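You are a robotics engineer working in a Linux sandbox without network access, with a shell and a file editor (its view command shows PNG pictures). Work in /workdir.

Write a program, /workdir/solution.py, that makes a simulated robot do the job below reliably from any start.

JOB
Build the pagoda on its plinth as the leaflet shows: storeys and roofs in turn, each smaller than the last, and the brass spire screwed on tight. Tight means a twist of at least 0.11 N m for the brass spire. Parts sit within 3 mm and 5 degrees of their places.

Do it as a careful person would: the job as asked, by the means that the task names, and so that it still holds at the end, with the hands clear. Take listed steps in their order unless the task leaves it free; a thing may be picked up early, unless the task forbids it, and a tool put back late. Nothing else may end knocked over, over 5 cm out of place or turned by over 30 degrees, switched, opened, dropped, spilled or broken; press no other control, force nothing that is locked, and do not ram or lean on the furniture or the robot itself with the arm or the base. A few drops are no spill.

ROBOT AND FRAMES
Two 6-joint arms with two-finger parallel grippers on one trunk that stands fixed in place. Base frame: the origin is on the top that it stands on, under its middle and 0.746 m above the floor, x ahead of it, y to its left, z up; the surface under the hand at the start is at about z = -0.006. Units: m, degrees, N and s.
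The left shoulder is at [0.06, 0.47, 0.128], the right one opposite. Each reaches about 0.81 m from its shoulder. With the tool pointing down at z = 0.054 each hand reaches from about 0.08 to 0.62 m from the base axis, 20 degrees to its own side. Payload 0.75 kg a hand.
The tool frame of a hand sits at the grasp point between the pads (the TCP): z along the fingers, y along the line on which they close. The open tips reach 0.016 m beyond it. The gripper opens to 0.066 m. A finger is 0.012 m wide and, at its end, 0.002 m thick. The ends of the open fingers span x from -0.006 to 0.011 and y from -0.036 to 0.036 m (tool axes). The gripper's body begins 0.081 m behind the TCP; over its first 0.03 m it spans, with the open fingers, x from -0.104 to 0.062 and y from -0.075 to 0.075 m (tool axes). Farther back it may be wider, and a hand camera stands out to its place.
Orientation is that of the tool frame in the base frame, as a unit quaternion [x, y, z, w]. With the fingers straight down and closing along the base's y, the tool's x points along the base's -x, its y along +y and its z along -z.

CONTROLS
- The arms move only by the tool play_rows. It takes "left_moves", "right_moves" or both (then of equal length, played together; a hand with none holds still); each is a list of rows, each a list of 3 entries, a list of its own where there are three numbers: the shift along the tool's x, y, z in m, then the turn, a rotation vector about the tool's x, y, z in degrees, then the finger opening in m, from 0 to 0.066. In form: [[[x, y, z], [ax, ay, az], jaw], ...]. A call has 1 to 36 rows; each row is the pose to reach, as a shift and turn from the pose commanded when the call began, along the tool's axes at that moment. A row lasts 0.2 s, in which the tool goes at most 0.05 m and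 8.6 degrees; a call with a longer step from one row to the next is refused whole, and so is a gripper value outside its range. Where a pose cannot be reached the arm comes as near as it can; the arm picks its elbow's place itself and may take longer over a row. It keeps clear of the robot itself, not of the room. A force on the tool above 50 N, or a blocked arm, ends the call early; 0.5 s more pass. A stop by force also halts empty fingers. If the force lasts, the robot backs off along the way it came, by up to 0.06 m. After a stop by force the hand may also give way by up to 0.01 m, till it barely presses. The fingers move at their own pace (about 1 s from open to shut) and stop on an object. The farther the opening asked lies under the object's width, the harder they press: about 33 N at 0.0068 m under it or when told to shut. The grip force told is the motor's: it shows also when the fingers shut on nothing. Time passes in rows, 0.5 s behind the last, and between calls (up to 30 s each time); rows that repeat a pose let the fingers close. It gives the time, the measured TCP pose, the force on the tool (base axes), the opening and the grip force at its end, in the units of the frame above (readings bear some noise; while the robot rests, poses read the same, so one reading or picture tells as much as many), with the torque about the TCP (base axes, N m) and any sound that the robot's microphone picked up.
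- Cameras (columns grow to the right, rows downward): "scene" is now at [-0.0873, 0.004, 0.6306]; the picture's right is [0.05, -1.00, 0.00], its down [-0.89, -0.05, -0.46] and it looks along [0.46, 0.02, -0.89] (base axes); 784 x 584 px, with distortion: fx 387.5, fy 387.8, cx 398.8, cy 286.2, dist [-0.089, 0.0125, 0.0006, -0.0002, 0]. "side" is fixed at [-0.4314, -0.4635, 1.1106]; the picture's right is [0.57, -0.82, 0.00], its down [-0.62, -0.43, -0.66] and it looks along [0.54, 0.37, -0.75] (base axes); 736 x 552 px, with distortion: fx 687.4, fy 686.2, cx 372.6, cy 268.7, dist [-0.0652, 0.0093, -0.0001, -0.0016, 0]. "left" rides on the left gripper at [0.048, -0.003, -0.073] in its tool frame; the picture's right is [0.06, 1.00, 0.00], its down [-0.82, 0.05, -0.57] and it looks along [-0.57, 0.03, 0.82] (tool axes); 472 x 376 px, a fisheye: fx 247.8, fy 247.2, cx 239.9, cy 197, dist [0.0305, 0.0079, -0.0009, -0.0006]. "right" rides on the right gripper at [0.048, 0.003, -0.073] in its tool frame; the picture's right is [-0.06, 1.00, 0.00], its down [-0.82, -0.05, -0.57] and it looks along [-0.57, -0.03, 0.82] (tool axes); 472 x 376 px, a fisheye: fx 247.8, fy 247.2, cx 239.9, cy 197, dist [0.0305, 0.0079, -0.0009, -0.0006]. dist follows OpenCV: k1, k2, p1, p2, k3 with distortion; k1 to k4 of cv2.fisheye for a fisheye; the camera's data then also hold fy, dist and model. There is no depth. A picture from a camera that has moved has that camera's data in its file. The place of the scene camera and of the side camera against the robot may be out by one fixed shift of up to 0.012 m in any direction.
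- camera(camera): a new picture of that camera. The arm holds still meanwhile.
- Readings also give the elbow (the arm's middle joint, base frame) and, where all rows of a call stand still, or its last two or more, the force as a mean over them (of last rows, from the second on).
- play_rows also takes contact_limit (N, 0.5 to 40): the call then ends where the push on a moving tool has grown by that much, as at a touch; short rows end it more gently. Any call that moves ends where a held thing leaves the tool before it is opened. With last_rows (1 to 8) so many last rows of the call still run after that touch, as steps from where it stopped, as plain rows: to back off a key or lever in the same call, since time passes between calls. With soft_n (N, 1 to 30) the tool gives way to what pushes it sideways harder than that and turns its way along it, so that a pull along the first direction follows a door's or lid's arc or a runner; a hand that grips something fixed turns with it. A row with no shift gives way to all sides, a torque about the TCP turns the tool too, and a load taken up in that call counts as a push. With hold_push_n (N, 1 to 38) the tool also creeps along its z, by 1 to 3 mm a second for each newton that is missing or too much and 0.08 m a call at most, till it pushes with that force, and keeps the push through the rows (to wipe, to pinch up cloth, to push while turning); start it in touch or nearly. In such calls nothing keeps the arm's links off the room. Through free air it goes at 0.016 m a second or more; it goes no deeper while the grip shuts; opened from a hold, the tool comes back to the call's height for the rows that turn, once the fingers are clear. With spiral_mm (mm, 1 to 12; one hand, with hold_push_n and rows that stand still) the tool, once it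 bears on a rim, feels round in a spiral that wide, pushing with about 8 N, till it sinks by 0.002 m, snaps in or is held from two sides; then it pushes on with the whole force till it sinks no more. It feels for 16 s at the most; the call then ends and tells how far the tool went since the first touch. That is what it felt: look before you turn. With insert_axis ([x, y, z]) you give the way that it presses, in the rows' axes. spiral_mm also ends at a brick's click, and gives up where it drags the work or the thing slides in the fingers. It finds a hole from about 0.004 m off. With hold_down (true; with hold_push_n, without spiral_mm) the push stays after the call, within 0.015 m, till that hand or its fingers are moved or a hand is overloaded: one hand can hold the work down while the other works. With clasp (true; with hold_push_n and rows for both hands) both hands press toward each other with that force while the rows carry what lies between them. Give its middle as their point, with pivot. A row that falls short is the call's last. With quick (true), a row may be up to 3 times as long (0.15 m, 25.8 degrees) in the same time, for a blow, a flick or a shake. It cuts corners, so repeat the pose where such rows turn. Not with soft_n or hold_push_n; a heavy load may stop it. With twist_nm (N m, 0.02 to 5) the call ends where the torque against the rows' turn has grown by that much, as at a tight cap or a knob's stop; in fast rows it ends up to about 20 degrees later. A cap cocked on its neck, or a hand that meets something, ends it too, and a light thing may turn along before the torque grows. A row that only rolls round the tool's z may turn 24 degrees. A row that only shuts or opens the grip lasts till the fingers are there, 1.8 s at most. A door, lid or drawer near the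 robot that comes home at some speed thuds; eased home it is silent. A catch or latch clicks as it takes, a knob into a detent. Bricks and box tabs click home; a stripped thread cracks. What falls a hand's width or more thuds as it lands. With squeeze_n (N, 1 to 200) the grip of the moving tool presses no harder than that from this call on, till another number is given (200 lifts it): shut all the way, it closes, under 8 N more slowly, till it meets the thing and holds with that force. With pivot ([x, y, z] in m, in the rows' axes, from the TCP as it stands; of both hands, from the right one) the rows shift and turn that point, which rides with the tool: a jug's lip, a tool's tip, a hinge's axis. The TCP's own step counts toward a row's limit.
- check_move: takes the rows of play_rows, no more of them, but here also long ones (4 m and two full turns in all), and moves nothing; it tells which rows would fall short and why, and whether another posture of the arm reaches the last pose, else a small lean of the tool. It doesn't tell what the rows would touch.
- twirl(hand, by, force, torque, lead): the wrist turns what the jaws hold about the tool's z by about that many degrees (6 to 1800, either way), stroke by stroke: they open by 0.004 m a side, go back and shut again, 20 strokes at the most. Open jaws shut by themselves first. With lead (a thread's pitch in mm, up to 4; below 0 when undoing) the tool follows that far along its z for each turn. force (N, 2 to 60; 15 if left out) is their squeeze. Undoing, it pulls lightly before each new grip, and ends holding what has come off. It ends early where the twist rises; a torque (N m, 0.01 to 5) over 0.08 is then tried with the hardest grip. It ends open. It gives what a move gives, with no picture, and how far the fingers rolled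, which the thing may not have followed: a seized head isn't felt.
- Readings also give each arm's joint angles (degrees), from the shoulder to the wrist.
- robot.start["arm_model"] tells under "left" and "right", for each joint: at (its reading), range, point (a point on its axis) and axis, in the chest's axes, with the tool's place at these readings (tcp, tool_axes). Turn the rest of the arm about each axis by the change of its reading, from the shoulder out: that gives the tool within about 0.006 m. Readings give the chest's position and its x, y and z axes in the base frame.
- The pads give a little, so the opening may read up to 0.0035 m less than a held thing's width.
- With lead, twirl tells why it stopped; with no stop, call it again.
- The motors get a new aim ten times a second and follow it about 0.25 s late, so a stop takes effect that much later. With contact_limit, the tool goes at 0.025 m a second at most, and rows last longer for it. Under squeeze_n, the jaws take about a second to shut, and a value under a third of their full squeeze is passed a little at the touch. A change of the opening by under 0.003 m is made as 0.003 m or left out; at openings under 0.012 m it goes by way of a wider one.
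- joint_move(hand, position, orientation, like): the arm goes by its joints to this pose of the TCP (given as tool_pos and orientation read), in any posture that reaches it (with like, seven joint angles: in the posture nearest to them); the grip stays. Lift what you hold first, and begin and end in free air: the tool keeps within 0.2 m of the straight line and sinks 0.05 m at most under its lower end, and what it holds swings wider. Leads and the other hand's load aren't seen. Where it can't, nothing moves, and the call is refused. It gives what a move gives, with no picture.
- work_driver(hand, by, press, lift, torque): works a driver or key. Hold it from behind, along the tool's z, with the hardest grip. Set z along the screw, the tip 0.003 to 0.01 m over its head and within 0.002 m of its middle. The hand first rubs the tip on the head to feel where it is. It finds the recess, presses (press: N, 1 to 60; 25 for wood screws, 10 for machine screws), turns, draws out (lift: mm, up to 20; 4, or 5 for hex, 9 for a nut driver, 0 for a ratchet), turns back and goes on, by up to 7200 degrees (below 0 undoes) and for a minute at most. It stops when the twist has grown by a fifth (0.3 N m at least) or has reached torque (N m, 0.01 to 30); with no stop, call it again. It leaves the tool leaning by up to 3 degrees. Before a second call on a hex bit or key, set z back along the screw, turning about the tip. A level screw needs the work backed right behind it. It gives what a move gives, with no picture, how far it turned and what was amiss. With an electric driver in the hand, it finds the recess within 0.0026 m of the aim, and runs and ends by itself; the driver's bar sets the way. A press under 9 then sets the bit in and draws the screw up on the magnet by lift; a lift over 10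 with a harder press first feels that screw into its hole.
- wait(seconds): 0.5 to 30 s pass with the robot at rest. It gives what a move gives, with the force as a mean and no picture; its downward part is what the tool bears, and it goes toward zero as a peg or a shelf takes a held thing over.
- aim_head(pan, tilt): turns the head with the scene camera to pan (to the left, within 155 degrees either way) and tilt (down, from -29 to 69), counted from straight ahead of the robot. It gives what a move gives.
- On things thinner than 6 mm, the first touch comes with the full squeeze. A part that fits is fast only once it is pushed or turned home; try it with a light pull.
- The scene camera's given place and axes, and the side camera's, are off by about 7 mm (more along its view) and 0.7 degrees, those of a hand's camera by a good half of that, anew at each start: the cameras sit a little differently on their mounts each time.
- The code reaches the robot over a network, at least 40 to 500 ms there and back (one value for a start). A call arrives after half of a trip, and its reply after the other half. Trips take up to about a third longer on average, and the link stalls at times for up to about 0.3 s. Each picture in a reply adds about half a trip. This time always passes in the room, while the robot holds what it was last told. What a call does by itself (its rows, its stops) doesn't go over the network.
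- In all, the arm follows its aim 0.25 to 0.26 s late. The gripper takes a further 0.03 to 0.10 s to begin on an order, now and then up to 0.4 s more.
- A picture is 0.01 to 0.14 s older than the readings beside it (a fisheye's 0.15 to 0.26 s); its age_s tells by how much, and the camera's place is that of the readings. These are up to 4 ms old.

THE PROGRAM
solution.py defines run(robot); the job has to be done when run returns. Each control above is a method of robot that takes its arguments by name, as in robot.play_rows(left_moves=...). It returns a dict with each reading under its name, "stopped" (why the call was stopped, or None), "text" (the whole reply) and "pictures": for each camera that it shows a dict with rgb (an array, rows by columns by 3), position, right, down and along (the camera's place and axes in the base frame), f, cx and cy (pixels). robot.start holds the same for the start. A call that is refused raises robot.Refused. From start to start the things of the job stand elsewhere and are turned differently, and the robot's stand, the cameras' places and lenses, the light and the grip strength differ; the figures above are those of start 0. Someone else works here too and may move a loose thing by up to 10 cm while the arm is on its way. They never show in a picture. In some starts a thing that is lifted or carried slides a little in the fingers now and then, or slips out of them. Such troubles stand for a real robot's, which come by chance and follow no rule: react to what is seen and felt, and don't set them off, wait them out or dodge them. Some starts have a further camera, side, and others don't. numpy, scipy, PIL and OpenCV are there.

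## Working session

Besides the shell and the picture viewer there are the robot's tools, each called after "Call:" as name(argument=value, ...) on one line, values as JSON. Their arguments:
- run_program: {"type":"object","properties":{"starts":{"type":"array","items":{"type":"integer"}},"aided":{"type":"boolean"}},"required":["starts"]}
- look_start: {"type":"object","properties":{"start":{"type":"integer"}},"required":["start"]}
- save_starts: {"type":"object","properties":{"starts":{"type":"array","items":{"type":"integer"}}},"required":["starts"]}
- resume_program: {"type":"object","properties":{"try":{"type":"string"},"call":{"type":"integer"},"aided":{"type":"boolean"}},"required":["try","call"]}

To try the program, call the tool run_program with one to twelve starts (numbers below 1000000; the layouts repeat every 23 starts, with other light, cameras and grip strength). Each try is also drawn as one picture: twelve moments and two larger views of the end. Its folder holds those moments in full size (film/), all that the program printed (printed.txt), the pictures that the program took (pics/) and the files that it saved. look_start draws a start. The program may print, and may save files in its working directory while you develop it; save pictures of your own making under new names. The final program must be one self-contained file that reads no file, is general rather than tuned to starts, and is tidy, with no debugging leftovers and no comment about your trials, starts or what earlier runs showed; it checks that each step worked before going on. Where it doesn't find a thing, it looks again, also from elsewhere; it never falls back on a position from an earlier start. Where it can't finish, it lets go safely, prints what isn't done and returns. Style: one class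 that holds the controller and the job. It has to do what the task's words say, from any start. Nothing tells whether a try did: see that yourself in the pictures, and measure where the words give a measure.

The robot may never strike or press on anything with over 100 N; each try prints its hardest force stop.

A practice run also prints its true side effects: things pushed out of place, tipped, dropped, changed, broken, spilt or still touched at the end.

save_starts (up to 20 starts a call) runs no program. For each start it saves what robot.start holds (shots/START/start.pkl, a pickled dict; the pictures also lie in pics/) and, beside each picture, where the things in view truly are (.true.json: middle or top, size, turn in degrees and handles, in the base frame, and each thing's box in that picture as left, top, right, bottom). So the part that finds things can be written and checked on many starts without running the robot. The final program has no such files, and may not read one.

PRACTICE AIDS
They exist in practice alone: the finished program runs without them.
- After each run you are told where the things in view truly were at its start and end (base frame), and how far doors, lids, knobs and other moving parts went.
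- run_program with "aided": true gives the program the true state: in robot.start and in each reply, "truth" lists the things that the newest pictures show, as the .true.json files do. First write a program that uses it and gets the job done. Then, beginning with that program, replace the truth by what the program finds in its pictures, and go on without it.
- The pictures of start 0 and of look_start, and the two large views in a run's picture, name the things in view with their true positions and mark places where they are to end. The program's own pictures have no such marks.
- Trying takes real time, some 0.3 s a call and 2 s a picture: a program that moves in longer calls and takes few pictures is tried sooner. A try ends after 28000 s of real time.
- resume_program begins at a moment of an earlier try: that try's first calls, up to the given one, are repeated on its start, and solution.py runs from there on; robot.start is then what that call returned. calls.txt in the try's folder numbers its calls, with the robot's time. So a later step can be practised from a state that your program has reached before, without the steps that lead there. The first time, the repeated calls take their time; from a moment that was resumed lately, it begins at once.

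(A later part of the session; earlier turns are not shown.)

View /workdir/pics/a.jpg

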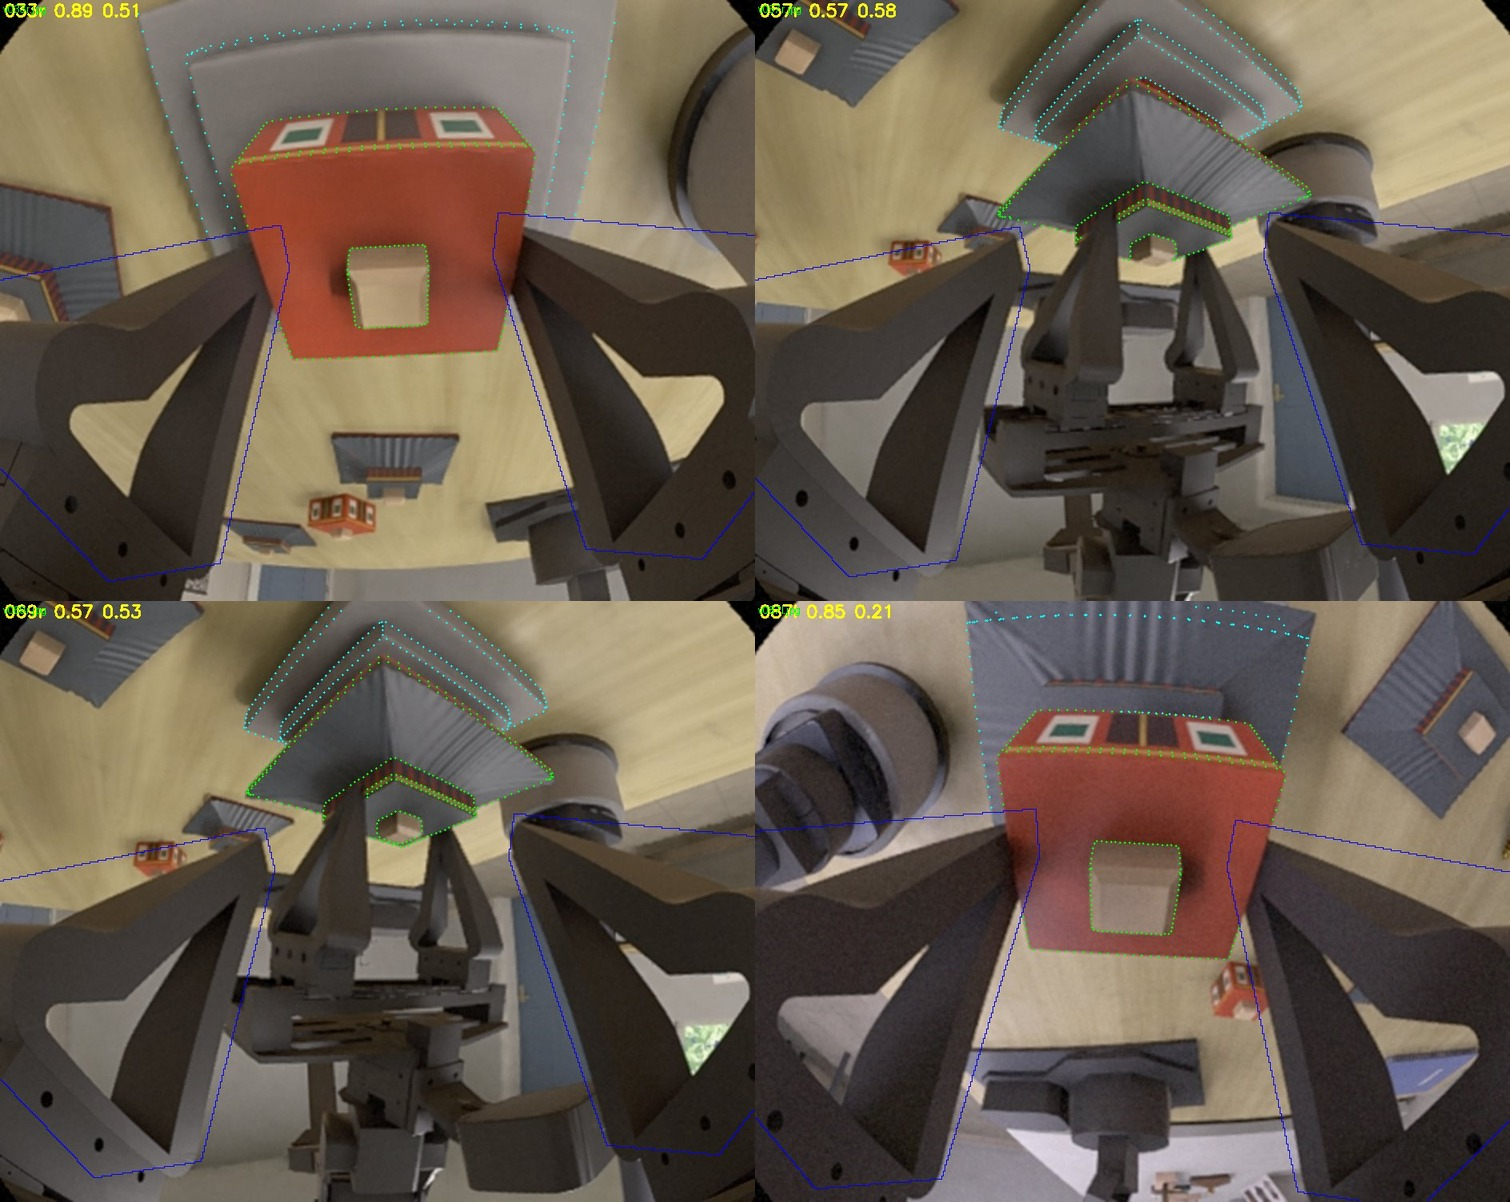

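```bash
cd /workdir && ls && wc -l src/*.py && cat mk.sh && cat src/v0.py src/v1.py
```

```text
__pycache__
col.py
dump.py
fing.pkl
fing.py
geo.pkl
geo.py
geo2.py
geo3.py
geo4.pkl
geo4.py
hyst.pkl
kin.py
lib.py
mk.sh
mont.py
pics
runs
shots
solution.py
src
start0
t1.py
t2.py
t3.py
t4.py
t5.py
t6.py
t7.py
vis.py
  279 src/c0.py
  227 src/c1.py
   84 src/dev.py
   17 src/e1.py
   71 src/k0.py
   65 src/k1.py
  110 src/v0.py
   88 src/v1.py
   83 src/v2.py
  112 src/v3.py
   11 src/x0.py
 1147 total
#!/bin/bash
# mk.sh final | mk.sh dev 'extra python'
cd /workdir/src; cat v0.py v1.py v2.py v3.py k0.py k1.py c?.py > ../solution.py
if [ "$1" = dev ]; then cat x0.py dev.py >> ../solution.py; echo "$2" >> ../solution.py; fi
python3 -m py_compile ../solution.py
from types import SimpleNamespace
import cv2
import numpy as np
from scipy.sparse.csgraph import dijkstra
from scipy.spatial import ConvexHull
from scipy.spatial.transform import Rotation

TABLE, RED, WALL, SLATE, STONE, WOOD, BRASS, GOLD, FINGER, RAIL = range(10)
inv = np.linalg.inv

def pose(place=(0, 0, 0), axes=None):
    T = np.eye(4)
    T[:3, 3] = place
    if axes is not None:
        T[:3, :3] = axes
    return T

def twist(x):
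    return pose(x[:3], cv2.Rodrigues(np.asarray(x[3:], float))[0])

def untwist(T):
    return np.r_[T[:3, 3], Rotation.from_matrix(T[:3, :3]).as_rotvec()]

def turn(axis, degrees):
    return twist(np.r_[0, 0, 0, np.radians(degrees) * np.eye(3)['xyz'.index(axis)]])

def carry(T, points):
    return np.asarray(points) @ T[:3, :3].T + T[:3, 3]

def unit(v):
    return v / (np.linalg.norm(v, axis=-1, keepdims=True) + 1e-12)

def lathe(sides, profile):
    r, z = np.array([(0, 0)] + [p[:2] for p in profile], float).T / 1000
    z[0] = z[1]
    stuff = [p[2] for p in profile]
    angle = 2 * np.pi * np.arange(sides) / sides
    out = np.c_[np.cos(angle), np.sin(angle), np.zeros(sides)]
    corner = (out + np.roll(out, -1, 0)) / (1 + np.cos(angle[1]))
    up = np.array([0, 0, 1.0])
    rings = [a * corner + b * up for a, b in zip(r, z)]
    normals = [unit(dz * out - dr * up) for dr, dz in zip(np.diff(r), np.diff(z))]
    edges, planes, stuffs = [], [], []
    for i, n in enumerate(normals):
        if i:
            edges.append(np.stack([np.roll(rings[i], 1, 0), rings[i], normals[i - 1], n], 1))
        if z[i + 1] > z[i]:
            edges.append(np.stack([rings[i], rings[i + 1], n, np.roll(n, -1, 0)], 1))
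            planes.append(np.vstack([np.c_[n, (n * rings[i]).sum(1)], np.r_[up, z[i + 1]], np.r_[-up, -z[i]]]))
            stuffs.append([stuff[i]] * sides + [stuff[i + 1], stuff[i - 1]])
    return SimpleNamespace(edges=np.vstack(edges), planes=np.array(planes), stuffs=np.array(stuffs), round=sides > 4)

def cast(bodies, directions):
    depth = np.full(len(directions), np.inf)
    stuff = np.full(len(directions), TABLE)
    owner = np.full(len(directions), -1)
    face = np.full(len(directions), -1)
    for k, (shape, T) in enumerate(bodies):
        normals = shape.planes[..., :3] @ T[:3, :3].T
        slope = (directions @ normals.reshape(-1, 3).T).reshape(len(directions), *normals.shape[:2])
        t = (shape.planes[..., 3] + normals @ T[:3, 3]) / np.where(np.abs(slope) < 1e-9, 1e-9, slope)
        entry = np.where(slope <= -1e-9, t, -np.inf)
        near = entry.max(2)
        near[(near >= np.where(slope > -1e-9, t, np.inf).min(2)) | (near <= 0)] = np.inf
        rows = np.flatnonzero(near.min(1) < depth)
        solid = near[rows].argmin(1)
        side = entry[rows, solid].argmax(1)
        depth[rows], stuff[rows], owner[rows] = near[rows, solid], shape.stuffs[solid, side], k
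        face[rows] = solid * 100 + side
    return depth, stuff, owner, face

def project(view, X):
    k = view.dist
    if view.fisheye:
        r = np.hypot(X[..., 0], X[..., 1]) + 1e-12
        t = np.minimum(np.arctan2(r, X[..., 2]), 1.6)
        s = t * np.polyval([k[3], k[2], k[1], k[0], 1], t * t) / r
        x, y = X[..., 0] * s, X[..., 1] * s
    else:
        z = np.maximum(X[..., 2], 1e-3)
        a, b = X[..., 0] / z, X[..., 1] / z
        r2 = np.minimum(a * a + b * b, 3)
        s = np.polyval([k[4], k[1], k[0], 1], r2)
        x = a * s + 2 * k[2] * a * b + k[3] * (r2 + 2 * a * a)
        y = b * s + k[2] * (r2 + 2 * b * b) + 2 * k[3] * a * b
    return np.stack([x, y], -1) * view.focal + view.centre

def rays(view, pixels):
    flat = ((np.asarray(pixels, float) - view.centre) / view.focal).reshape(-1, 1, 2)
    undistort = cv2.fisheye.undistortPoints if view.fisheye else cv2.undistortPoints
    flat = undistort(flat, np.eye(3), view.dist).reshape(-1, 2)
    return unit(np.c_[flat, np.ones(len(flat))])

def make_view(picture):
    axes = np.array([picture[k] for k in ('right', 'down', 'along')], float).T
    rgb = np.asarray(picture['rgb'], np.float32)
    return SimpleNamespace(
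        rgb=rgb, smooth=cv2.GaussianBlur(rgb, (0, 0), 0.7), size=np.array(rgb.shape[1::-1]),
        pose=pose(picture['position'], Rotation.from_matrix(axes).as_matrix()),
        focal=np.array([picture['f'], picture.get('fy', picture['f'])]), centre=np.array([picture['cx'], picture['cy']]),
        dist=np.array(picture['dist'], float), fisheye=picture['model'] == 'fisheye', 
        hidden=np.zeros(rgb.shape[:2], bool), known=np.zeros(rgb.shape[:2], bool))

def sample(image, pixels):
    flat = pixels.reshape(len(pixels), -1, 2).astype(np.float32)
    return cv2.remap(image, flat, None, cv2.INTER_LINEAR, borderMode=cv2.BORDER_REPLICATE).reshape(pixels.shape[:-1] + image.shape[2:])

def inside(view, pixels, margin=3):
    ok = ((pixels > margin) & (pixels < view.size - 1 - margin)).all(-1)
    return ok & (np.linalg.norm(pixels - view.centre, axis=-1) < 268) if view.fisheye else ok

TONES = {TABLE: (150, 118, 78), RED: (160, 45, 32), WALL: (100, 38, 25), SLATE: (48, 50, 55), STONE: (115, 110, 110),
         WOOD: (180, 145, 110), BRASS: (120, 82, 14), GOLD: (125, 88, 35), FINGER: (30, 30, 30), RAIL: (52, 26, 24)}

def tint(rgb):
    logs = np.log(np.asarray(rgb, np.float32) + 8)
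    return np.stack([0.6 * logs.mean(-1), 1.5 * (logs[..., 0] - logs[..., 1]), 1.2 * (logs[..., 1] - logs[..., 2])], -1)

TINTS = tint([TONES[k] for k in sorted(TONES)])

def outline(view, group, T, others=(), spacing=3):
    """Sample points on the edges of a group of parts that a camera sees, with the change of colour to expect."""
    bodies = [(shape, T @ place) for shape, place in group]
    found = []
    for k, (shape, place) in enumerate(group):
        a, b, n1, n2 = shape.edges.transpose(1, 0, 2)
        sight = inv(bodies[k][1])[:3, 3] - a
        front1, front2 = (n1 * sight).sum(1) > 0, (n2 * sight).sum(1) > 0
        a, b = carry(place, a), carry(place, b)
        length = np.linalg.norm(project(view, carry(T, a)) - project(view, carry(T, b)), axis=1)
        count = np.clip(np.round(length / spacing), 1, 24).astype(int) * ((front1 != front2) if shape.round else (front1 | front2))
        edge = np.repeat(np.arange(len(a)), count)
        share = (np.arange(len(edge)) - np.repeat(np.cumsum(count) - count, count) + 0.5) / count[edge]
        found.append(np.c_[a[edge] + share[:, None] * (b - a)[edge], unit(b - a)[edge], count[edge], edge, share])
    found = np.vstack(found)
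    X = carry(T, found[:, :3])
    pixels = project(view, X)
    keep = inside(view, pixels) & (X[:, 2] > 0.01)
    keep[keep] &= ~view.hidden[tuple(np.round(pixels[keep]).astype(int).T[::-1])]
    if keep.any():
        keep[keep] &= cast(bodies + list(others), unit(X[keep]))[0] > np.linalg.norm(X[keep], axis=1) - 0.0006
    if keep.sum() < 8:
        return None
    found, pixels = found[keep], pixels[keep]
    across = unit(project(view, carry(T, found[:, :3] + 1e-4 * found[:, 3:6])) - pixels)[:, ::-1] * (1, -1)
    _, stuff, owner, face = cast(bodies + list(others), rays(view, np.vstack([pixels + 0.9 * across, pixels - 0.9 * across])))
    stuff, owner, face = stuff.reshape(2, -1), owner.reshape(2, -1), face.reshape(2, -1)
    change = TINTS[stuff[0]] - TINTS[stuff[1]]
    contrast = np.linalg.norm(change, axis=1)
    crease = (stuff == STONE).all(0) & (face[0] != face[1])
    keep = ((contrast > 0.25) & ~np.isin(stuff, (RED, WALL)).all(0) & ~np.isin(stuff, (WOOD, TABLE)).all(0)) | crease
    if keep.sum() < 8:
        return None
    weight = np.where(crease, 0.15, 1) / (0.3 + 0.05 * found[:, 6])
    return SimpleNamespace(points=found[keep, :3], pixels=pixels[keep], across=across[keep], change=unit(change)[keep],
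                           crease=crease[keep], weight=weight[keep], stuff=stuff[:, keep], edge=found[keep, 7].astype(int), share=found[keep, 8])

def edge_candidates(view, rim, reach):
    """The four likeliest edges along each sample's normal: offsets in pixels and strengths from 0 to 1."""
    s = np.arange(-reach - 1.5, reach + 1.6, 0.5)
    line = rim.pixels[:, None] + s[:, None] * rim.across[:, None]
    along = 1.3 * rim.across[:, None, ::-1] * (1, -1)
    rgb = (sample(view.smooth, line - along) + sample(view.smooth, line) + sample(view.smooth, line + along)) / 3
    step = tint(rgb[:, 4:]) - tint(rgb[:, :-4])
    match = np.where(rim.crease[:, None], 2.5 * np.abs(step[..., 0]), (step * rim.change[:, None]).sum(2))[:, 1:-1]
    slope = np.linalg.norm(rgb[:, 3:-1] - rgb[:, 1:-3], axis=2)
    before, here, after = slope[:, :-2], slope[:, 1:-1], slope[:, 2:]
    match = np.maximum(match, 0) ** 2
    strength = np.where((here > before) & (here >= after), match / (match + 0.012), 0)
    offset = s[3:-3] + np.clip(0.25 * (before - after) / np.minimum(before - 2 * here + after, -1e-6), -0.25, 0.25)
    best = np.argsort(-strength, axis=1)[:, :4]
    return np.take_along_axis(offset, best, 1), np.take_along_axis(strength, best, 1)

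def missed(guess, doubt):
    return SimpleNamespace(pose=guess, doubt=doubt, score=0.0, support=0.0, rim=None)

def fit(view, group, guess, doubt, others=(), start=None, reaches=(6, 3, 2)):
    """Pose of a group in the camera's frame by its edges; doubt is the covariance of the guess in the group's axes."""
    T = guess if start is None else start
    firmness = inv(doubt)
    for reach in reaches:
        rim = outline(view, group, T, others)
        if rim is None:
            return missed(guess, doubt)
        offset, strength = edge_candidates(view, rim, reach)
        X = carry(T, rim.points)
        slope = np.stack([((project(view, X + 1e-5 * axis) - rim.pixels) * rim.across).sum(1) for axis in T[:3, :3].T], 1) / 1e-5
        J = np.c_[slope, np.cross(rim.points, slope)]
        x, strayed = np.zeros(6), untwist(inv(guess) @ T)
        for blur in np.geomspace(reach / 2, max(0.6, reach / 5), 6):
            miss = offset - (J @ x)[:, None]
            odds = strength * np.exp(-0.5 * (miss / blur) ** 2)
            belief = odds / (odds.sum(1, keepdims=True) + 0.1) * rim.weight[:, None] / max(1, blur ** 2)
            H = J.T @ (J * belief.sum(1)[:, None]) + firmness
            x += np.linalg.solve(H, J.T @ (belief * miss).sum(1) - firmness @ (strayed + x))
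        T = T @ twist(x)
    agreed = (strength * np.exp(-0.5 * ((offset - (J @ x)[:, None]) / 0.8) ** 2)).max(1) * rim.weight
    return SimpleNamespace(pose=T, doubt=inv(H), score=agreed.sum() / rim.weight.sum(), support=agreed.sum(), rim=rim)
```

```bash
cd /workdir && cat src/v2.py src/v3.py
```

```text
def peg(z, stuff):
    return [(8, z, stuff), (8, z + 8, WOOD), (6.2, z + 10, WOOD), (0, z + 10, WOOD)]

def make_parts():
    """The parts in building order; sizes in the profiles are mm, as (half width, height, material beneath)."""
    profile = [(65, 3.4, STONE), (65, 18.4, STONE), (47.5, 18.4, STONE), (47.5, 31, STONE)] + peg(31, STONE)
    parts = [SimpleNamespace(name='plinth', stuff=STONE, shape=lathe(4, profile), half=0.065, rise=0.031)]
    for k, deck in enumerate((27.7, 23.75, 19.85, 13.7)):
        wall, eave = 29 - 4 * k, 60 - 7.5 * k
        profile = [(wall, 0, RED), (wall, 25.4, WALL), (wall, 27.5, GOLD), (wall, 30, WALL)] + peg(30, RED)
        parts.append(SimpleNamespace(name=f'storey {k + 1}', stuff=RED, shape=lathe(4, profile), half=wall / 1000,
                                     rise=0.030, width=wall / 500, tips=0.013))
        profile = [(eave, 0, SLATE), (eave, 3, RAIL), (eave, 4.4, SLATE), (deck, 15.6, SLATE), (deck, 23.9, RAIL),
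                   (deck, 26.3, GOLD), (deck, 28, SLATE)]
        profile += peg(28, SLATE) if k < 3 else [(2.4, 28, SLATE), (2.4, 37, BRASS), (0, 37, BRASS)]
        parts.append(SimpleNamespace(name=f'roof {k + 1}', stuff=SLATE, shape=lathe(4, profile), half=eave / 1000,
                                     rise=0.028, width=deck / 500, tips=0.0185))
    profile = [(11.5, 0), (11.5, 13), (9.5, 16.5), (5.5, 19.5), (2.5, 19.5)]
    for r, z in zip(np.linspace(6.6, 4.3, 5), np.linspace(22, 42.3, 5)):
        profile += [(2.5, z - 1), (r, z - 1), (r, z + 1), (2.5, z + 1)]
    profile += [(2, 47), (3.7, 49.7), (0.3, 55), (0, 55)]
    parts.append(SimpleNamespace(name='spire', stuff=BRASS, shape=lathe(20, [(*p, BRASS) for p in profile]), half=0.0115,
                                 rise=0.055, width=0.023, tips=0.003))
    return parts

PARTS = make_parts()
SPIRE = len(PARTS) - 1
OPEN = 0.066
FINGER_EDGES = np.array([[(9.66, 0.03, 16.91), (-0.58, -0.06, 16.83)], [(-0.94, 0.12, 15.31), (-23.74, 6.43, -51.52)],
                         [(8.32, 1.73, 18.49), (17.69, 21.26, -27.41)], [(10.89, 6.17, -42.69), (18.80, 7.31, -51.12)],
                         [(4.35, 7.69, -54.72), (19.60, 8.00, -54.60)]]) / 1000
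FINGER_HULL = np.array([(10.5, -0.3, 17.5), (-1.5, -0.5, 17.5), (-25, 6, -52), (-26, 30, -60), (40, 30, -60), (25, 22, -35),
                        (19, 21, -27), (10, 3, 18)]) / 1000

def finger_mask(view, mount, gap):
    mask = np.zeros(view.rgb.shape[:2], np.uint8)
    for side in (-1, 1):
        corners = project(view, carry(inv(mount), (FINGER_HULL + (0, gap / 2, 0)) * (1, side, 1)))
        cv2.fillConvexPoly(mask, cv2.convexHull(np.round(corners).astype(np.int32)), 1)
    return cv2.dilate(mask, np.ones((3, 3))) > 0

def finger_solids(gap):
    """Both fingers as a shape that hides what lies behind it."""
    hulls = [ConvexHull((FINGER_HULL + (0, gap / 2, 0)) * (1, side, 1)).equations * (1, 1, 1, -1) for side in (-1, 1)]
    return SimpleNamespace(edges=np.zeros((0, 4, 3)), planes=np.array(hulls), stuffs=np.full((2, len(hulls[0])), FINGER), round=False)

def find_mount(views, nominal):
    """Where a hand's camera truly sits on the tool, from the edges of the open fingers in its pictures."""
    points, runs, signs = [], [], []
    for side in (-1, 1):
        for (a, b), sign, count in zip(FINGER_EDGES, (1, 1, -1, 1, -1), (3, 14, 14, 6, 6)):
            share = np.linspace(0.06, 0.92, count) if count > 6 else np.linspace(0.2, 0.8, count)
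            points += list((a + share[:, None] * (b - a) + (0, OPEN / 2, 0)) * (1, side, 1))
            runs += [(b - a) * (1, side, 1) * 0.01] * count
            signs += [-sign * side] * count
    points, view = np.array(points), views[0]
    seen = lambda mount, X=points: project(view, carry(inv(mount), X))
    across = unit(seen(nominal, points + runs) - seen(nominal))[:, ::-1] * (1, -1) * np.array(signs)[:, None]
    greys = [np.log(v.smooth.mean(2) + 20) for v in views]

    def contrast(pixels, step):
        rise = [sample(g, pixels + step * across) - sample(g, pixels - step * across) for g in greys]
        return np.mean(np.clip(rise, -0.1, 0.5), 0) * inside(view, pixels)

    span = np.arange(-0.012, 0.0121, 0.0008)
    shifts = np.stack(np.meshgrid(span, span, span), -1).reshape(-1, 3)
    scores = contrast(project(view, carry(inv(nominal), points - shifts[:, None])), 2.5).sum(1)
    mount = pose(shifts[scores.argmax()]) @ nominal
    firmness = np.diag([0.004] * 3 + [np.radians(0.3)] * 3) ** 2
    for reach in (5, 3, 2.5, 2.5):
        pixels, s = seen(mount), np.arange(-reach, reach + 0.01, 0.25)[:, None]
        line = pixels + s[..., None] * across
        rise = sum(sample(v.smooth.mean(2), line + 0.5 * across) - sample(v.smooth.mean(2), line - 0.5 * across) for v in views)
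        peak = np.maximum(rise, 0) ** 2 * (np.abs(s - s[rise.argmax(0), 0]) < 2)
        offset = (peak * s).sum(0) / (peak.sum(0) + 1e-9)
        J = np.stack([((seen(mount @ twist(1e-6 * e)) - pixels) * across).sum(1) for e in np.eye(6)], 1) / 1e-6
        x, strayed = np.zeros(6), untwist(inv(nominal) @ mount)
        for _ in range(5):
            weight = (rise.max(0) > 5 * len(views)) * inside(view, pixels) / (0.16 + (offset - J @ x) ** 2)
            x = np.linalg.solve(J.T @ (J * weight[:, None]) + inv(firmness), J.T @ (weight * offset) - inv(firmness) @ strayed)
        mount = mount @ twist(x)
    return mount

def spread(across, up, tilt, yaw):
    """Covariance of a pose from its deviations in m and degrees."""
    return np.diag(np.r_[across, across, up, np.radians([tilt, tilt, yaw])] ** 2)

def lattice(span, step, heights=(0,)):
    line = np.arange(-span, span + 1e-9, step)
    return np.stack(np.meshgrid(line, line, heights), -1).reshape(-1, 3)

def search(view, group, guesses, shifts, doubt, others=(), keep=2):
    """The best fit after trying each guess (base frame) at each shift."""
    back = inv(view.pose)
    step = np.diff(np.unique(shifts[:, 0])).min(initial=1) * view.focal[0] / np.linalg.norm((back @ guesses[0])[:3, 3])
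    blur = float(np.clip(0.5 * step, 1, 3))
    slopes = np.stack(np.gradient(cv2.GaussianBlur(tint(view.smooth), (0, 0), blur), axis=(1, 0)), -1) * 2.5 * blur
    slopes[view.hidden] = 0
    slopes = np.pad(slopes, ((1, 1), (1, 1), (0, 0), (0, 0)))
    ranked = []
    for guess in guesses:
        rim = outline(view, group, back @ guess, others, spacing=5)
        if rim is not None:
            pixels = project(view, carry(back @ guess, rim.points) + (shifts @ back[:3, :3].T)[:, None])
            u, v = np.clip(np.round(pixels) + 1, 0, view.size + 1).astype(int).transpose(2, 0, 1)
            wanted = (rim.change[:, :, None] * rim.across[:, None] * ~rim.crease[:, None, None]).astype(np.float32)
            match = np.maximum(np.einsum('snck,nck->sn', slopes[v, u], wanted), 0) ** 2
            scores = (match / (match + 0.05)) @ rim.weight / rim.weight.sum()
            ranked.append((scores.max(), back @ pose(shifts[scores.argmax()]) @ guess))
    ranked.sort(key=lambda entry: -entry[0])
    reaches = (7, 4, 3, 2) if blur > 1.5 else (4, 2, 2)
    fits = [fit(view, group, T, doubt, others, reaches=reaches) for _, T in ranked[:keep]]
    return max(fits, key=lambda f: f.score, default=missed(back @ guesses[0], doubt))

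CELL = 0.0025
LYING = pose((0, 0, 0.0088)) @ turn('y', 102) @ pose((0, 0, -0.012))

def ramp(image, low, high):
    return np.clip((image - low) / (high - low), 0, 1)

def disc(radius):
    return cv2.getStructuringElement(cv2.MORPH_ELLIPSE, (2 * int(radius / CELL) + 1,) * 2)

def top_view(view, centre, span):
    """The picture laid on a level square round centre: each cell's place, and its colour against the table's."""
    line = np.arange(-span, span, CELL)
    places = np.stack(np.broadcast_arrays(centre[0] + line[:, None], centre[1] + line, centre[2]), -1)
    X = carry(inv(view.pose), places)
    pixels = project(view, X)
    seen = inside(view, pixels) & (X[..., 2] > 0.02) & (sample((view.hidden | view.known).astype(np.float32), pixels) < 0.5)
    tints = tint(sample(view.smooth, pixels))
    warm = seen & (tints[..., 1:].sum(-1) > 0.3)
    table = np.median(tints[warm], 0) if warm.any() else TINTS[TABLE]
    light, red, yellow = (tints - table).transpose(2, 0, 1)
    return SimpleNamespace(places=places, seen=seen, light=light, red=red, yellow=yellow, dark=ramp(-light, 0.08, 0.25),
                           grey=ramp(-(red + yellow) / table[1:].sum(), 0.3, 0.6))

def spots(view, stuff, centre, span, count):
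    """Poses on the table where the colours suggest a part of this material, likeliest first."""
    height = {RED: 0.022, SLATE: 0.008, STONE: 0.02, BRASS: 0.009}[stuff]
    top = top_view(view, centre + (0, 0, height), span)
    body, size = {RED: (ramp(top.red, 0.25, 0.6), 0.012), SLATE: (top.grey * top.dark, 0.027),
                  STONE: (top.grey * (1 - 0.7 * top.dark), 0.04),
                  BRASS: (ramp(top.yellow, 0.1, 0.5) * ramp(-top.red, -0.6, -0.35), 0.01)}[stuff]
    body = cv2.morphologyEx((body * top.seen).astype(np.float32), cv2.MORPH_CLOSE, disc(min(0.7 * size, 0.02)))
    likely = cv2.GaussianBlur(body, (0, 0), size / CELL) - 0.6 * cv2.GaussianBlur(body, (0, 0), 2.5 * size / CELL)
    peaks = np.argwhere((likely == cv2.dilate(likely, disc(0.025))) & (likely > 0.06))
    found = []
    for i, j in peaks[np.argsort(-likely[tuple(peaks.T)])][:count]:
        place, yaw = top.places[i, j] - (0, 0, height), 0
        if stuff == BRASS:
            away = top.places[..., :2] - place[:2]
            far = np.linalg.norm(away, axis=-1)
            tail = (away * (body * (far > 0.016) * (far < 0.045))[..., None]).sum((0, 1))
            yaw = np.degrees(np.arctan2(tail[1], tail[0]))
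        found.append(pose(place) @ turn('z', yaw))
    return found

def find_parts(view, wanted, centre, span):
    """Fits (in the camera's frame) of those wanted parts that stand on the table round centre."""
    found, near = {}, view.fisheye
    shifts = lattice(0.018, 0.003, (-0.012, 0, 0.012)) if near else lattice(0.012, 0.003)
    for stuff in {PARTS[k].stuff for k in wanted}:
        kin = [k for k, part in enumerate(PARTS) if part.stuff == stuff]
        for spot in spots(view, stuff, np.array(centre), span, 3 if near or stuff == BRASS else len(kin) + 4):
            if stuff == BRASS and not near:
                if not any(np.linalg.norm((view.pose @ f.pose - spot)[:2, 3]) < 0.04 for f in found.values()):
                    found.setdefault(SPIRE, missed(inv(view.pose) @ spot @ LYING, None))
                continue
            if stuff == BRASS:
                guesses, doubt = [spot @ turn('z', a) @ LYING for a in range(-30, 31, 10)], spread(0.006, 0.006, 4, 4)
            else:
                guesses, doubt = [spot @ turn('z', a) for a in range(0, 90, 10)], spread(0.01, 0.01, 4 if near else 1, 6)
            fits = {k: search(view, [(PARTS[k].shape, np.eye(4))], guesses, shifts, doubt) for k in kin}
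            k = max(fits, key=lambda k: fits[k].score)
            if k in wanted and fits[k].score > (found[k].score if k in found else 0.45) and fits[k].support > 30:
                found[k] = fits[k]
    return found

def find_leaflet(view, table):
    """The leaning leaflet as a box, by the line where its paper meets the table."""
    top = top_view(view, (0.55, 0, table), 0.55)
    paper = np.where(top.seen, top.grey * (1 - 0.5 * top.dark), 0.4).astype(np.float32)
    x, y = np.meshgrid(*[np.arange(-0.3, 0.301, CELL)] * 2, indexing='ij')
    best = (0.35, None)
    for yaw in range(-36, 37, 2):
        back, side = carry(turn('z', -yaw), np.stack([x, y, 0 * x], -1)).transpose(2, 0, 1)[:2]
        strip = (np.abs(back) < 0.02) & (np.abs(side) < 0.205)
        ends = (back > 0) & (back < 0.04) & (np.abs(side) > 0.23) & (np.abs(side) < 0.28)
        kernel = np.sign(back) * strip / (strip.sum() / 2) - 0.6 * ends / ends.sum()
        score = cv2.filter2D(paper, -1, kernel.astype(np.float32))[:, 70:-70]
        if score.max() > best[0]:
            best = (score.max(), pose(top.places[:, 70:-70][np.unravel_index(score.argmax(), score.shape)]) @ turn('z', yaw))
    return None if best[1] is None else box(best[1] @ turn('y', 18) @ pose((0.03, 0, 0.135)), 0.03, 0.215, 0.145)
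```

```bash
cd /workdir && cat src/k0.py src/k1.py
```

```text
SHOULDERS = {'left': np.array([0.06, 0.47, 0.1278]), 'right': np.array([0.06, -0.47, 0.1278])}
OTHER = {'left': 'right', 'right': 'left'}
UPPER, CRANK, FORE, HAND = np.hypot(0.3, 0.06), np.arctan2(0.06, 0.3), 0.3, 0.1998
LOWEST, HIGHEST = np.radians([[-168, -98, 24, -165, 18, -168], [168, 65, 170, 165, 122, 168]])

def forward(hand, q):
    """Tool poses of joint angles (any number of them)."""
    q = np.asarray(q)
    T = pose(SHOULDERS[hand])
    for j, (a, b), link in zip(range(6), [(0, 1), (2, 0), (2, 0), (0, 1), (2, 0), (0, 1)],
                               [(0, 0, 0), (0.06, 0, 0.3), (0, 0, FORE), (0, 0, 0), (0, 0, 0), (0, 0, HAND)]):
        joint = np.tile(np.eye(4), q.shape[:-1] + (1, 1))
        joint[..., a, a] = joint[..., b, b] = np.cos(q[..., j])
        joint[..., b, a], joint[..., a, b] = np.sin(q[..., j]), -np.sin(q[..., j])
        T = T @ joint @ pose(link)
    return T

def solve(hand, T):
    """Joint angles of tool poses (any number of them); not a number where the arm is too short."""
    wrist = T[..., :3, 3] - HAND * T[..., :3, 2] - SHOULDERS[hand]
    waist, out = np.arctan2(wrist[..., 1], wrist[..., 0]), np.hypot(wrist[..., 0], wrist[..., 1])
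    cosine = ((wrist ** 2).sum(-1) - UPPER ** 2 - FORE ** 2) / (2 * UPPER * FORE)
    bend = np.arccos(np.where(np.abs(cosine) <= 1, cosine, np.nan))
    lean = np.arctan2(out, wrist[..., 2]) - np.arctan2(FORE * np.sin(bend), UPPER + FORE * np.cos(bend))
    c, s, ca, sa = np.cos(waist), np.sin(waist), np.cos(lean + bend), np.sin(lean + bend)
    M = np.stack([c * ca, s * ca, -sa, -s, c, 0 * c, c * sa, s * sa, ca], -1).reshape(*c.shape, 3, 3) @ T[..., :3, :3]
    return np.stack([waist, lean - CRANK, bend + CRANK, np.arctan2(M[..., 1, 2], M[..., 0, 2]),
                     np.arccos(np.clip(M[..., 2, 2], -1, 1)), np.arctan2(M[..., 2, 1], -M[..., 2, 0])], -1)

def slack(hand, T):
    """Degrees left to the nearest joint limit at each pose; negative out of reach."""
    q = solve(hand, np.asarray(T))
    return np.nan_to_num(np.degrees(np.minimum(q - LOWEST, HIGHEST - q).min(-1)), nan=-90)

def downward(place, yaw=0, pitch=0):
    return pose(place) @ turn('z', yaw) @ turn('y', 180 - pitch)

def lifted(T, height):
    return pose((0, 0, height)) @ T

def upright(T):
    """The same place and heading, standing level."""
    return pose(T[:3, 3]) @ turn('z', np.degrees(np.arctan2(T[1, 0] - T[0, 1], T[0, 0] + T[1, 1])))

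def quartered(T, like):
    """The quarter turn of a square part's pose that is nearest to like."""
    return max((T @ turn('z', a) for a in (0, 90, 180, 270)), key=lambda Q: np.sum(Q[:3, :3] * like[:3, :3]))

def apart(a, b):
    """Distance (m) and angle (degrees) between two poses."""
    step = untwist(inv(a) @ b)
    return np.linalg.norm(step[:3]), np.degrees(np.linalg.norm(step[3:]))

def line(hand, start, end, stride=0.04, swing=7.5):
    """Joint angles from just after start to end, no more than stride (m) and swing (degrees) apart at the tool."""
    tools = forward(hand, np.linspace(start, end, 9))
    steps = np.array([apart(a, b) for a, b in zip(tools, tools[1:])]).max(0) * 8
    return np.linspace(start, end, int(max(steps / (stride, swing))) + 2)[1:]

def droop(hand, q):
    """How far the soft joints typically hang beyond their command."""
    reach = np.linalg.norm((forward(hand, q)[..., :2, 3] - SHOULDERS[hand][:2]), axis=-1)
    return np.radians(np.multiply.outer(reach, [0, 2.1, 0, 0, 0, 0]) + [0, 0, 0.45, 0, 0, 0])

def read_pose(reply, hand):
    return pose(reply[hand + '_tool_pos'], Rotation.from_quat(reply[hand + '_orientation']).as_matrix())

def facing(direction):
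    """Axes whose z runs along direction."""
    return np.linalg.svd(np.array([direction]))[2][::-1].T

HAND_BALLS = np.array([(0, 0, -105, 40), (0, 48, -92, 30), (0, -48, -92, 30), (-48, 0, -103, 30), (-80, 0, -100, 27),
                       (44, 0, -88, 22), (0, 0, -150, 40), (0, 0, -200, 42)]) / 1000
FINGER_BALLS = np.array([(4, 2, 11, 6), (4, 6, -3, 11), (2, 10, -24, 17), (0, 15, -55, 26)]) / 1000
UPPER_ARM = slice(22, 26)

def arm_balls(hand, tools, gap=OPEN):
    """Centres and radii of balls that cover the arm at these tool poses; the fingers come first."""
    q = solve(hand, tools)
    lean, fingers = q[..., 1] + CRANK, FINGER_BALLS + (0, gap / 2, 0, 0)
    elbow = SHOULDERS[hand] + UPPER * np.stack([np.cos(q[..., 0]) * np.sin(lean), np.sin(q[..., 0]) * np.sin(lean), np.cos(lean)], -1)
    local = np.vstack([fingers, fingers * (1, -1, 1, 1), HAND_BALLS])
    centres = local[:, :3] @ np.swapaxes(tools[..., :3, :3], -1, -2) + tools[..., None, :3, 3]
    fore = centres[..., -1:, :] + np.linspace(0.17, 1, 6)[:, None] * (elbow[..., None, :] - centres[..., -1:, :])
    upper = SHOULDERS[hand] + np.linspace(0.2, 0.8, 4)[:, None] * (elbow[..., None, :] - SHOULDERS[hand])
    return np.concatenate([centres, fore, upper], -2), np.r_[local[:, 3], [0.042] * 6, [0.055] * 4]

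def box(T, *half):
    return SimpleNamespace(pose=T, half=np.array(half, float))

FIXED = [box(pose((0.005, y, 0)), 0.167, 0.103, 0.012) for y in (-0.47, 0.47)]
FIXED += [box(pose((0.06, y, 0.07)) @ turn('z', a), 0.066, 0.028, 0.08) for y in (-0.47, 0.47) for a in (0, 45, 90, 135)]
FIXED += [box(pose((-0.075, y, 0.04)), 0.065, 0.05, 0.04) for y in (-0.47, 0.47)]
FIXED += [box(pose((0, 0, 0.035)) @ turn('z', a), 0.052, 0.022, 0.04) for a in (0, 45, 90, 135)]
FIXED += [box(pose((-0.09, 0, 0.26)) @ turn('y', -27), 0.035, 0.035, 0.22)]
HEAD = box(pose((-0.13, 0, 0.62)), 0.1, 0.1, 0.16)

def clearance(boxes, centres, radii):
    """Distance of each ball from each box (last axis)."""
    back = inv(np.array([b.pose for b in boxes]))
    local = (centres @ back[:, :3, :3].reshape(-1, 3).T).reshape(*centres.shape[:-1], len(boxes), 3) + back[:, :3, 3]
    beyond = np.abs(local) - [b.half for b in boxes]
    return np.linalg.norm(np.maximum(beyond, 0), axis=-1) + np.minimum(beyond.max(-1), 0) - radii[:, None]

def cover(view, boxes=(), centres=(), radii=()):
    """The pixels that these boxes and balls cover."""
    mask, back = np.zeros(view.hidden.shape, np.uint8), inv(view.pose)
    corners = np.stack(np.meshgrid(*[(-1, 1)] * 3), -1).reshape(-1, 3)
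    for b in boxes:
        X = carry(back @ b.pose, corners * b.half)
        if X[:, 2].min() > 0.02:
            cv2.fillConvexPoly(mask, cv2.convexHull(project(view, X).astype(np.int32)), 1)
    for centre, radius in zip(centres, radii):
        X = carry(back, centre)
        if X[2] > max(radius, 0.4 * np.linalg.norm(X)):
            scale = view.focal[0] / (np.linalg.norm(X) if view.fisheye else X[2])
            cv2.circle(mask, project(view, X).astype(int).tolist(), int(radius * scale), 1, -1)
    return mask > 0

PLATE = lathe(4, [(102, 0, SLATE), (102, 8, SLATE), (0, 8, SLATE)])
PLATES = [(PLATE, pose((x, y, -0.012))) for x in (0.068, -0.056) for y in (-0.47, 0.47)]

def part_boxes(k, T):
    part = PARTS[k]
    if part.stuff == BRASS:
        return [box(T @ pose((0, 0, 0.027)), 0.01, 0.01, 0.028)]
    slab = {STONE: 0.018, RED: 0.03, SLATE: 0.008}[part.stuff]
    core = {STONE: 0.048, RED: part.half, SLATE: 0.6 * part.half}[part.stuff]
    return [box(T @ pose((0, 0, z / 2)), half, half, z / 2) for half, z in ((part.half, slab), (core, part.rise), (0.008, part.rise + 0.01))]

def part_balls(k):
    """Centres of the small balls that stand for a carried part, in its own axes."""
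    if k == SPIRE:
        return np.outer(np.linspace(0.008, 0.05, 5), (0, 0, 1))
    return lattice(PARTS[k].half - 0.003, (PARTS[k].half - 0.003) / 2, (0.008,))
```

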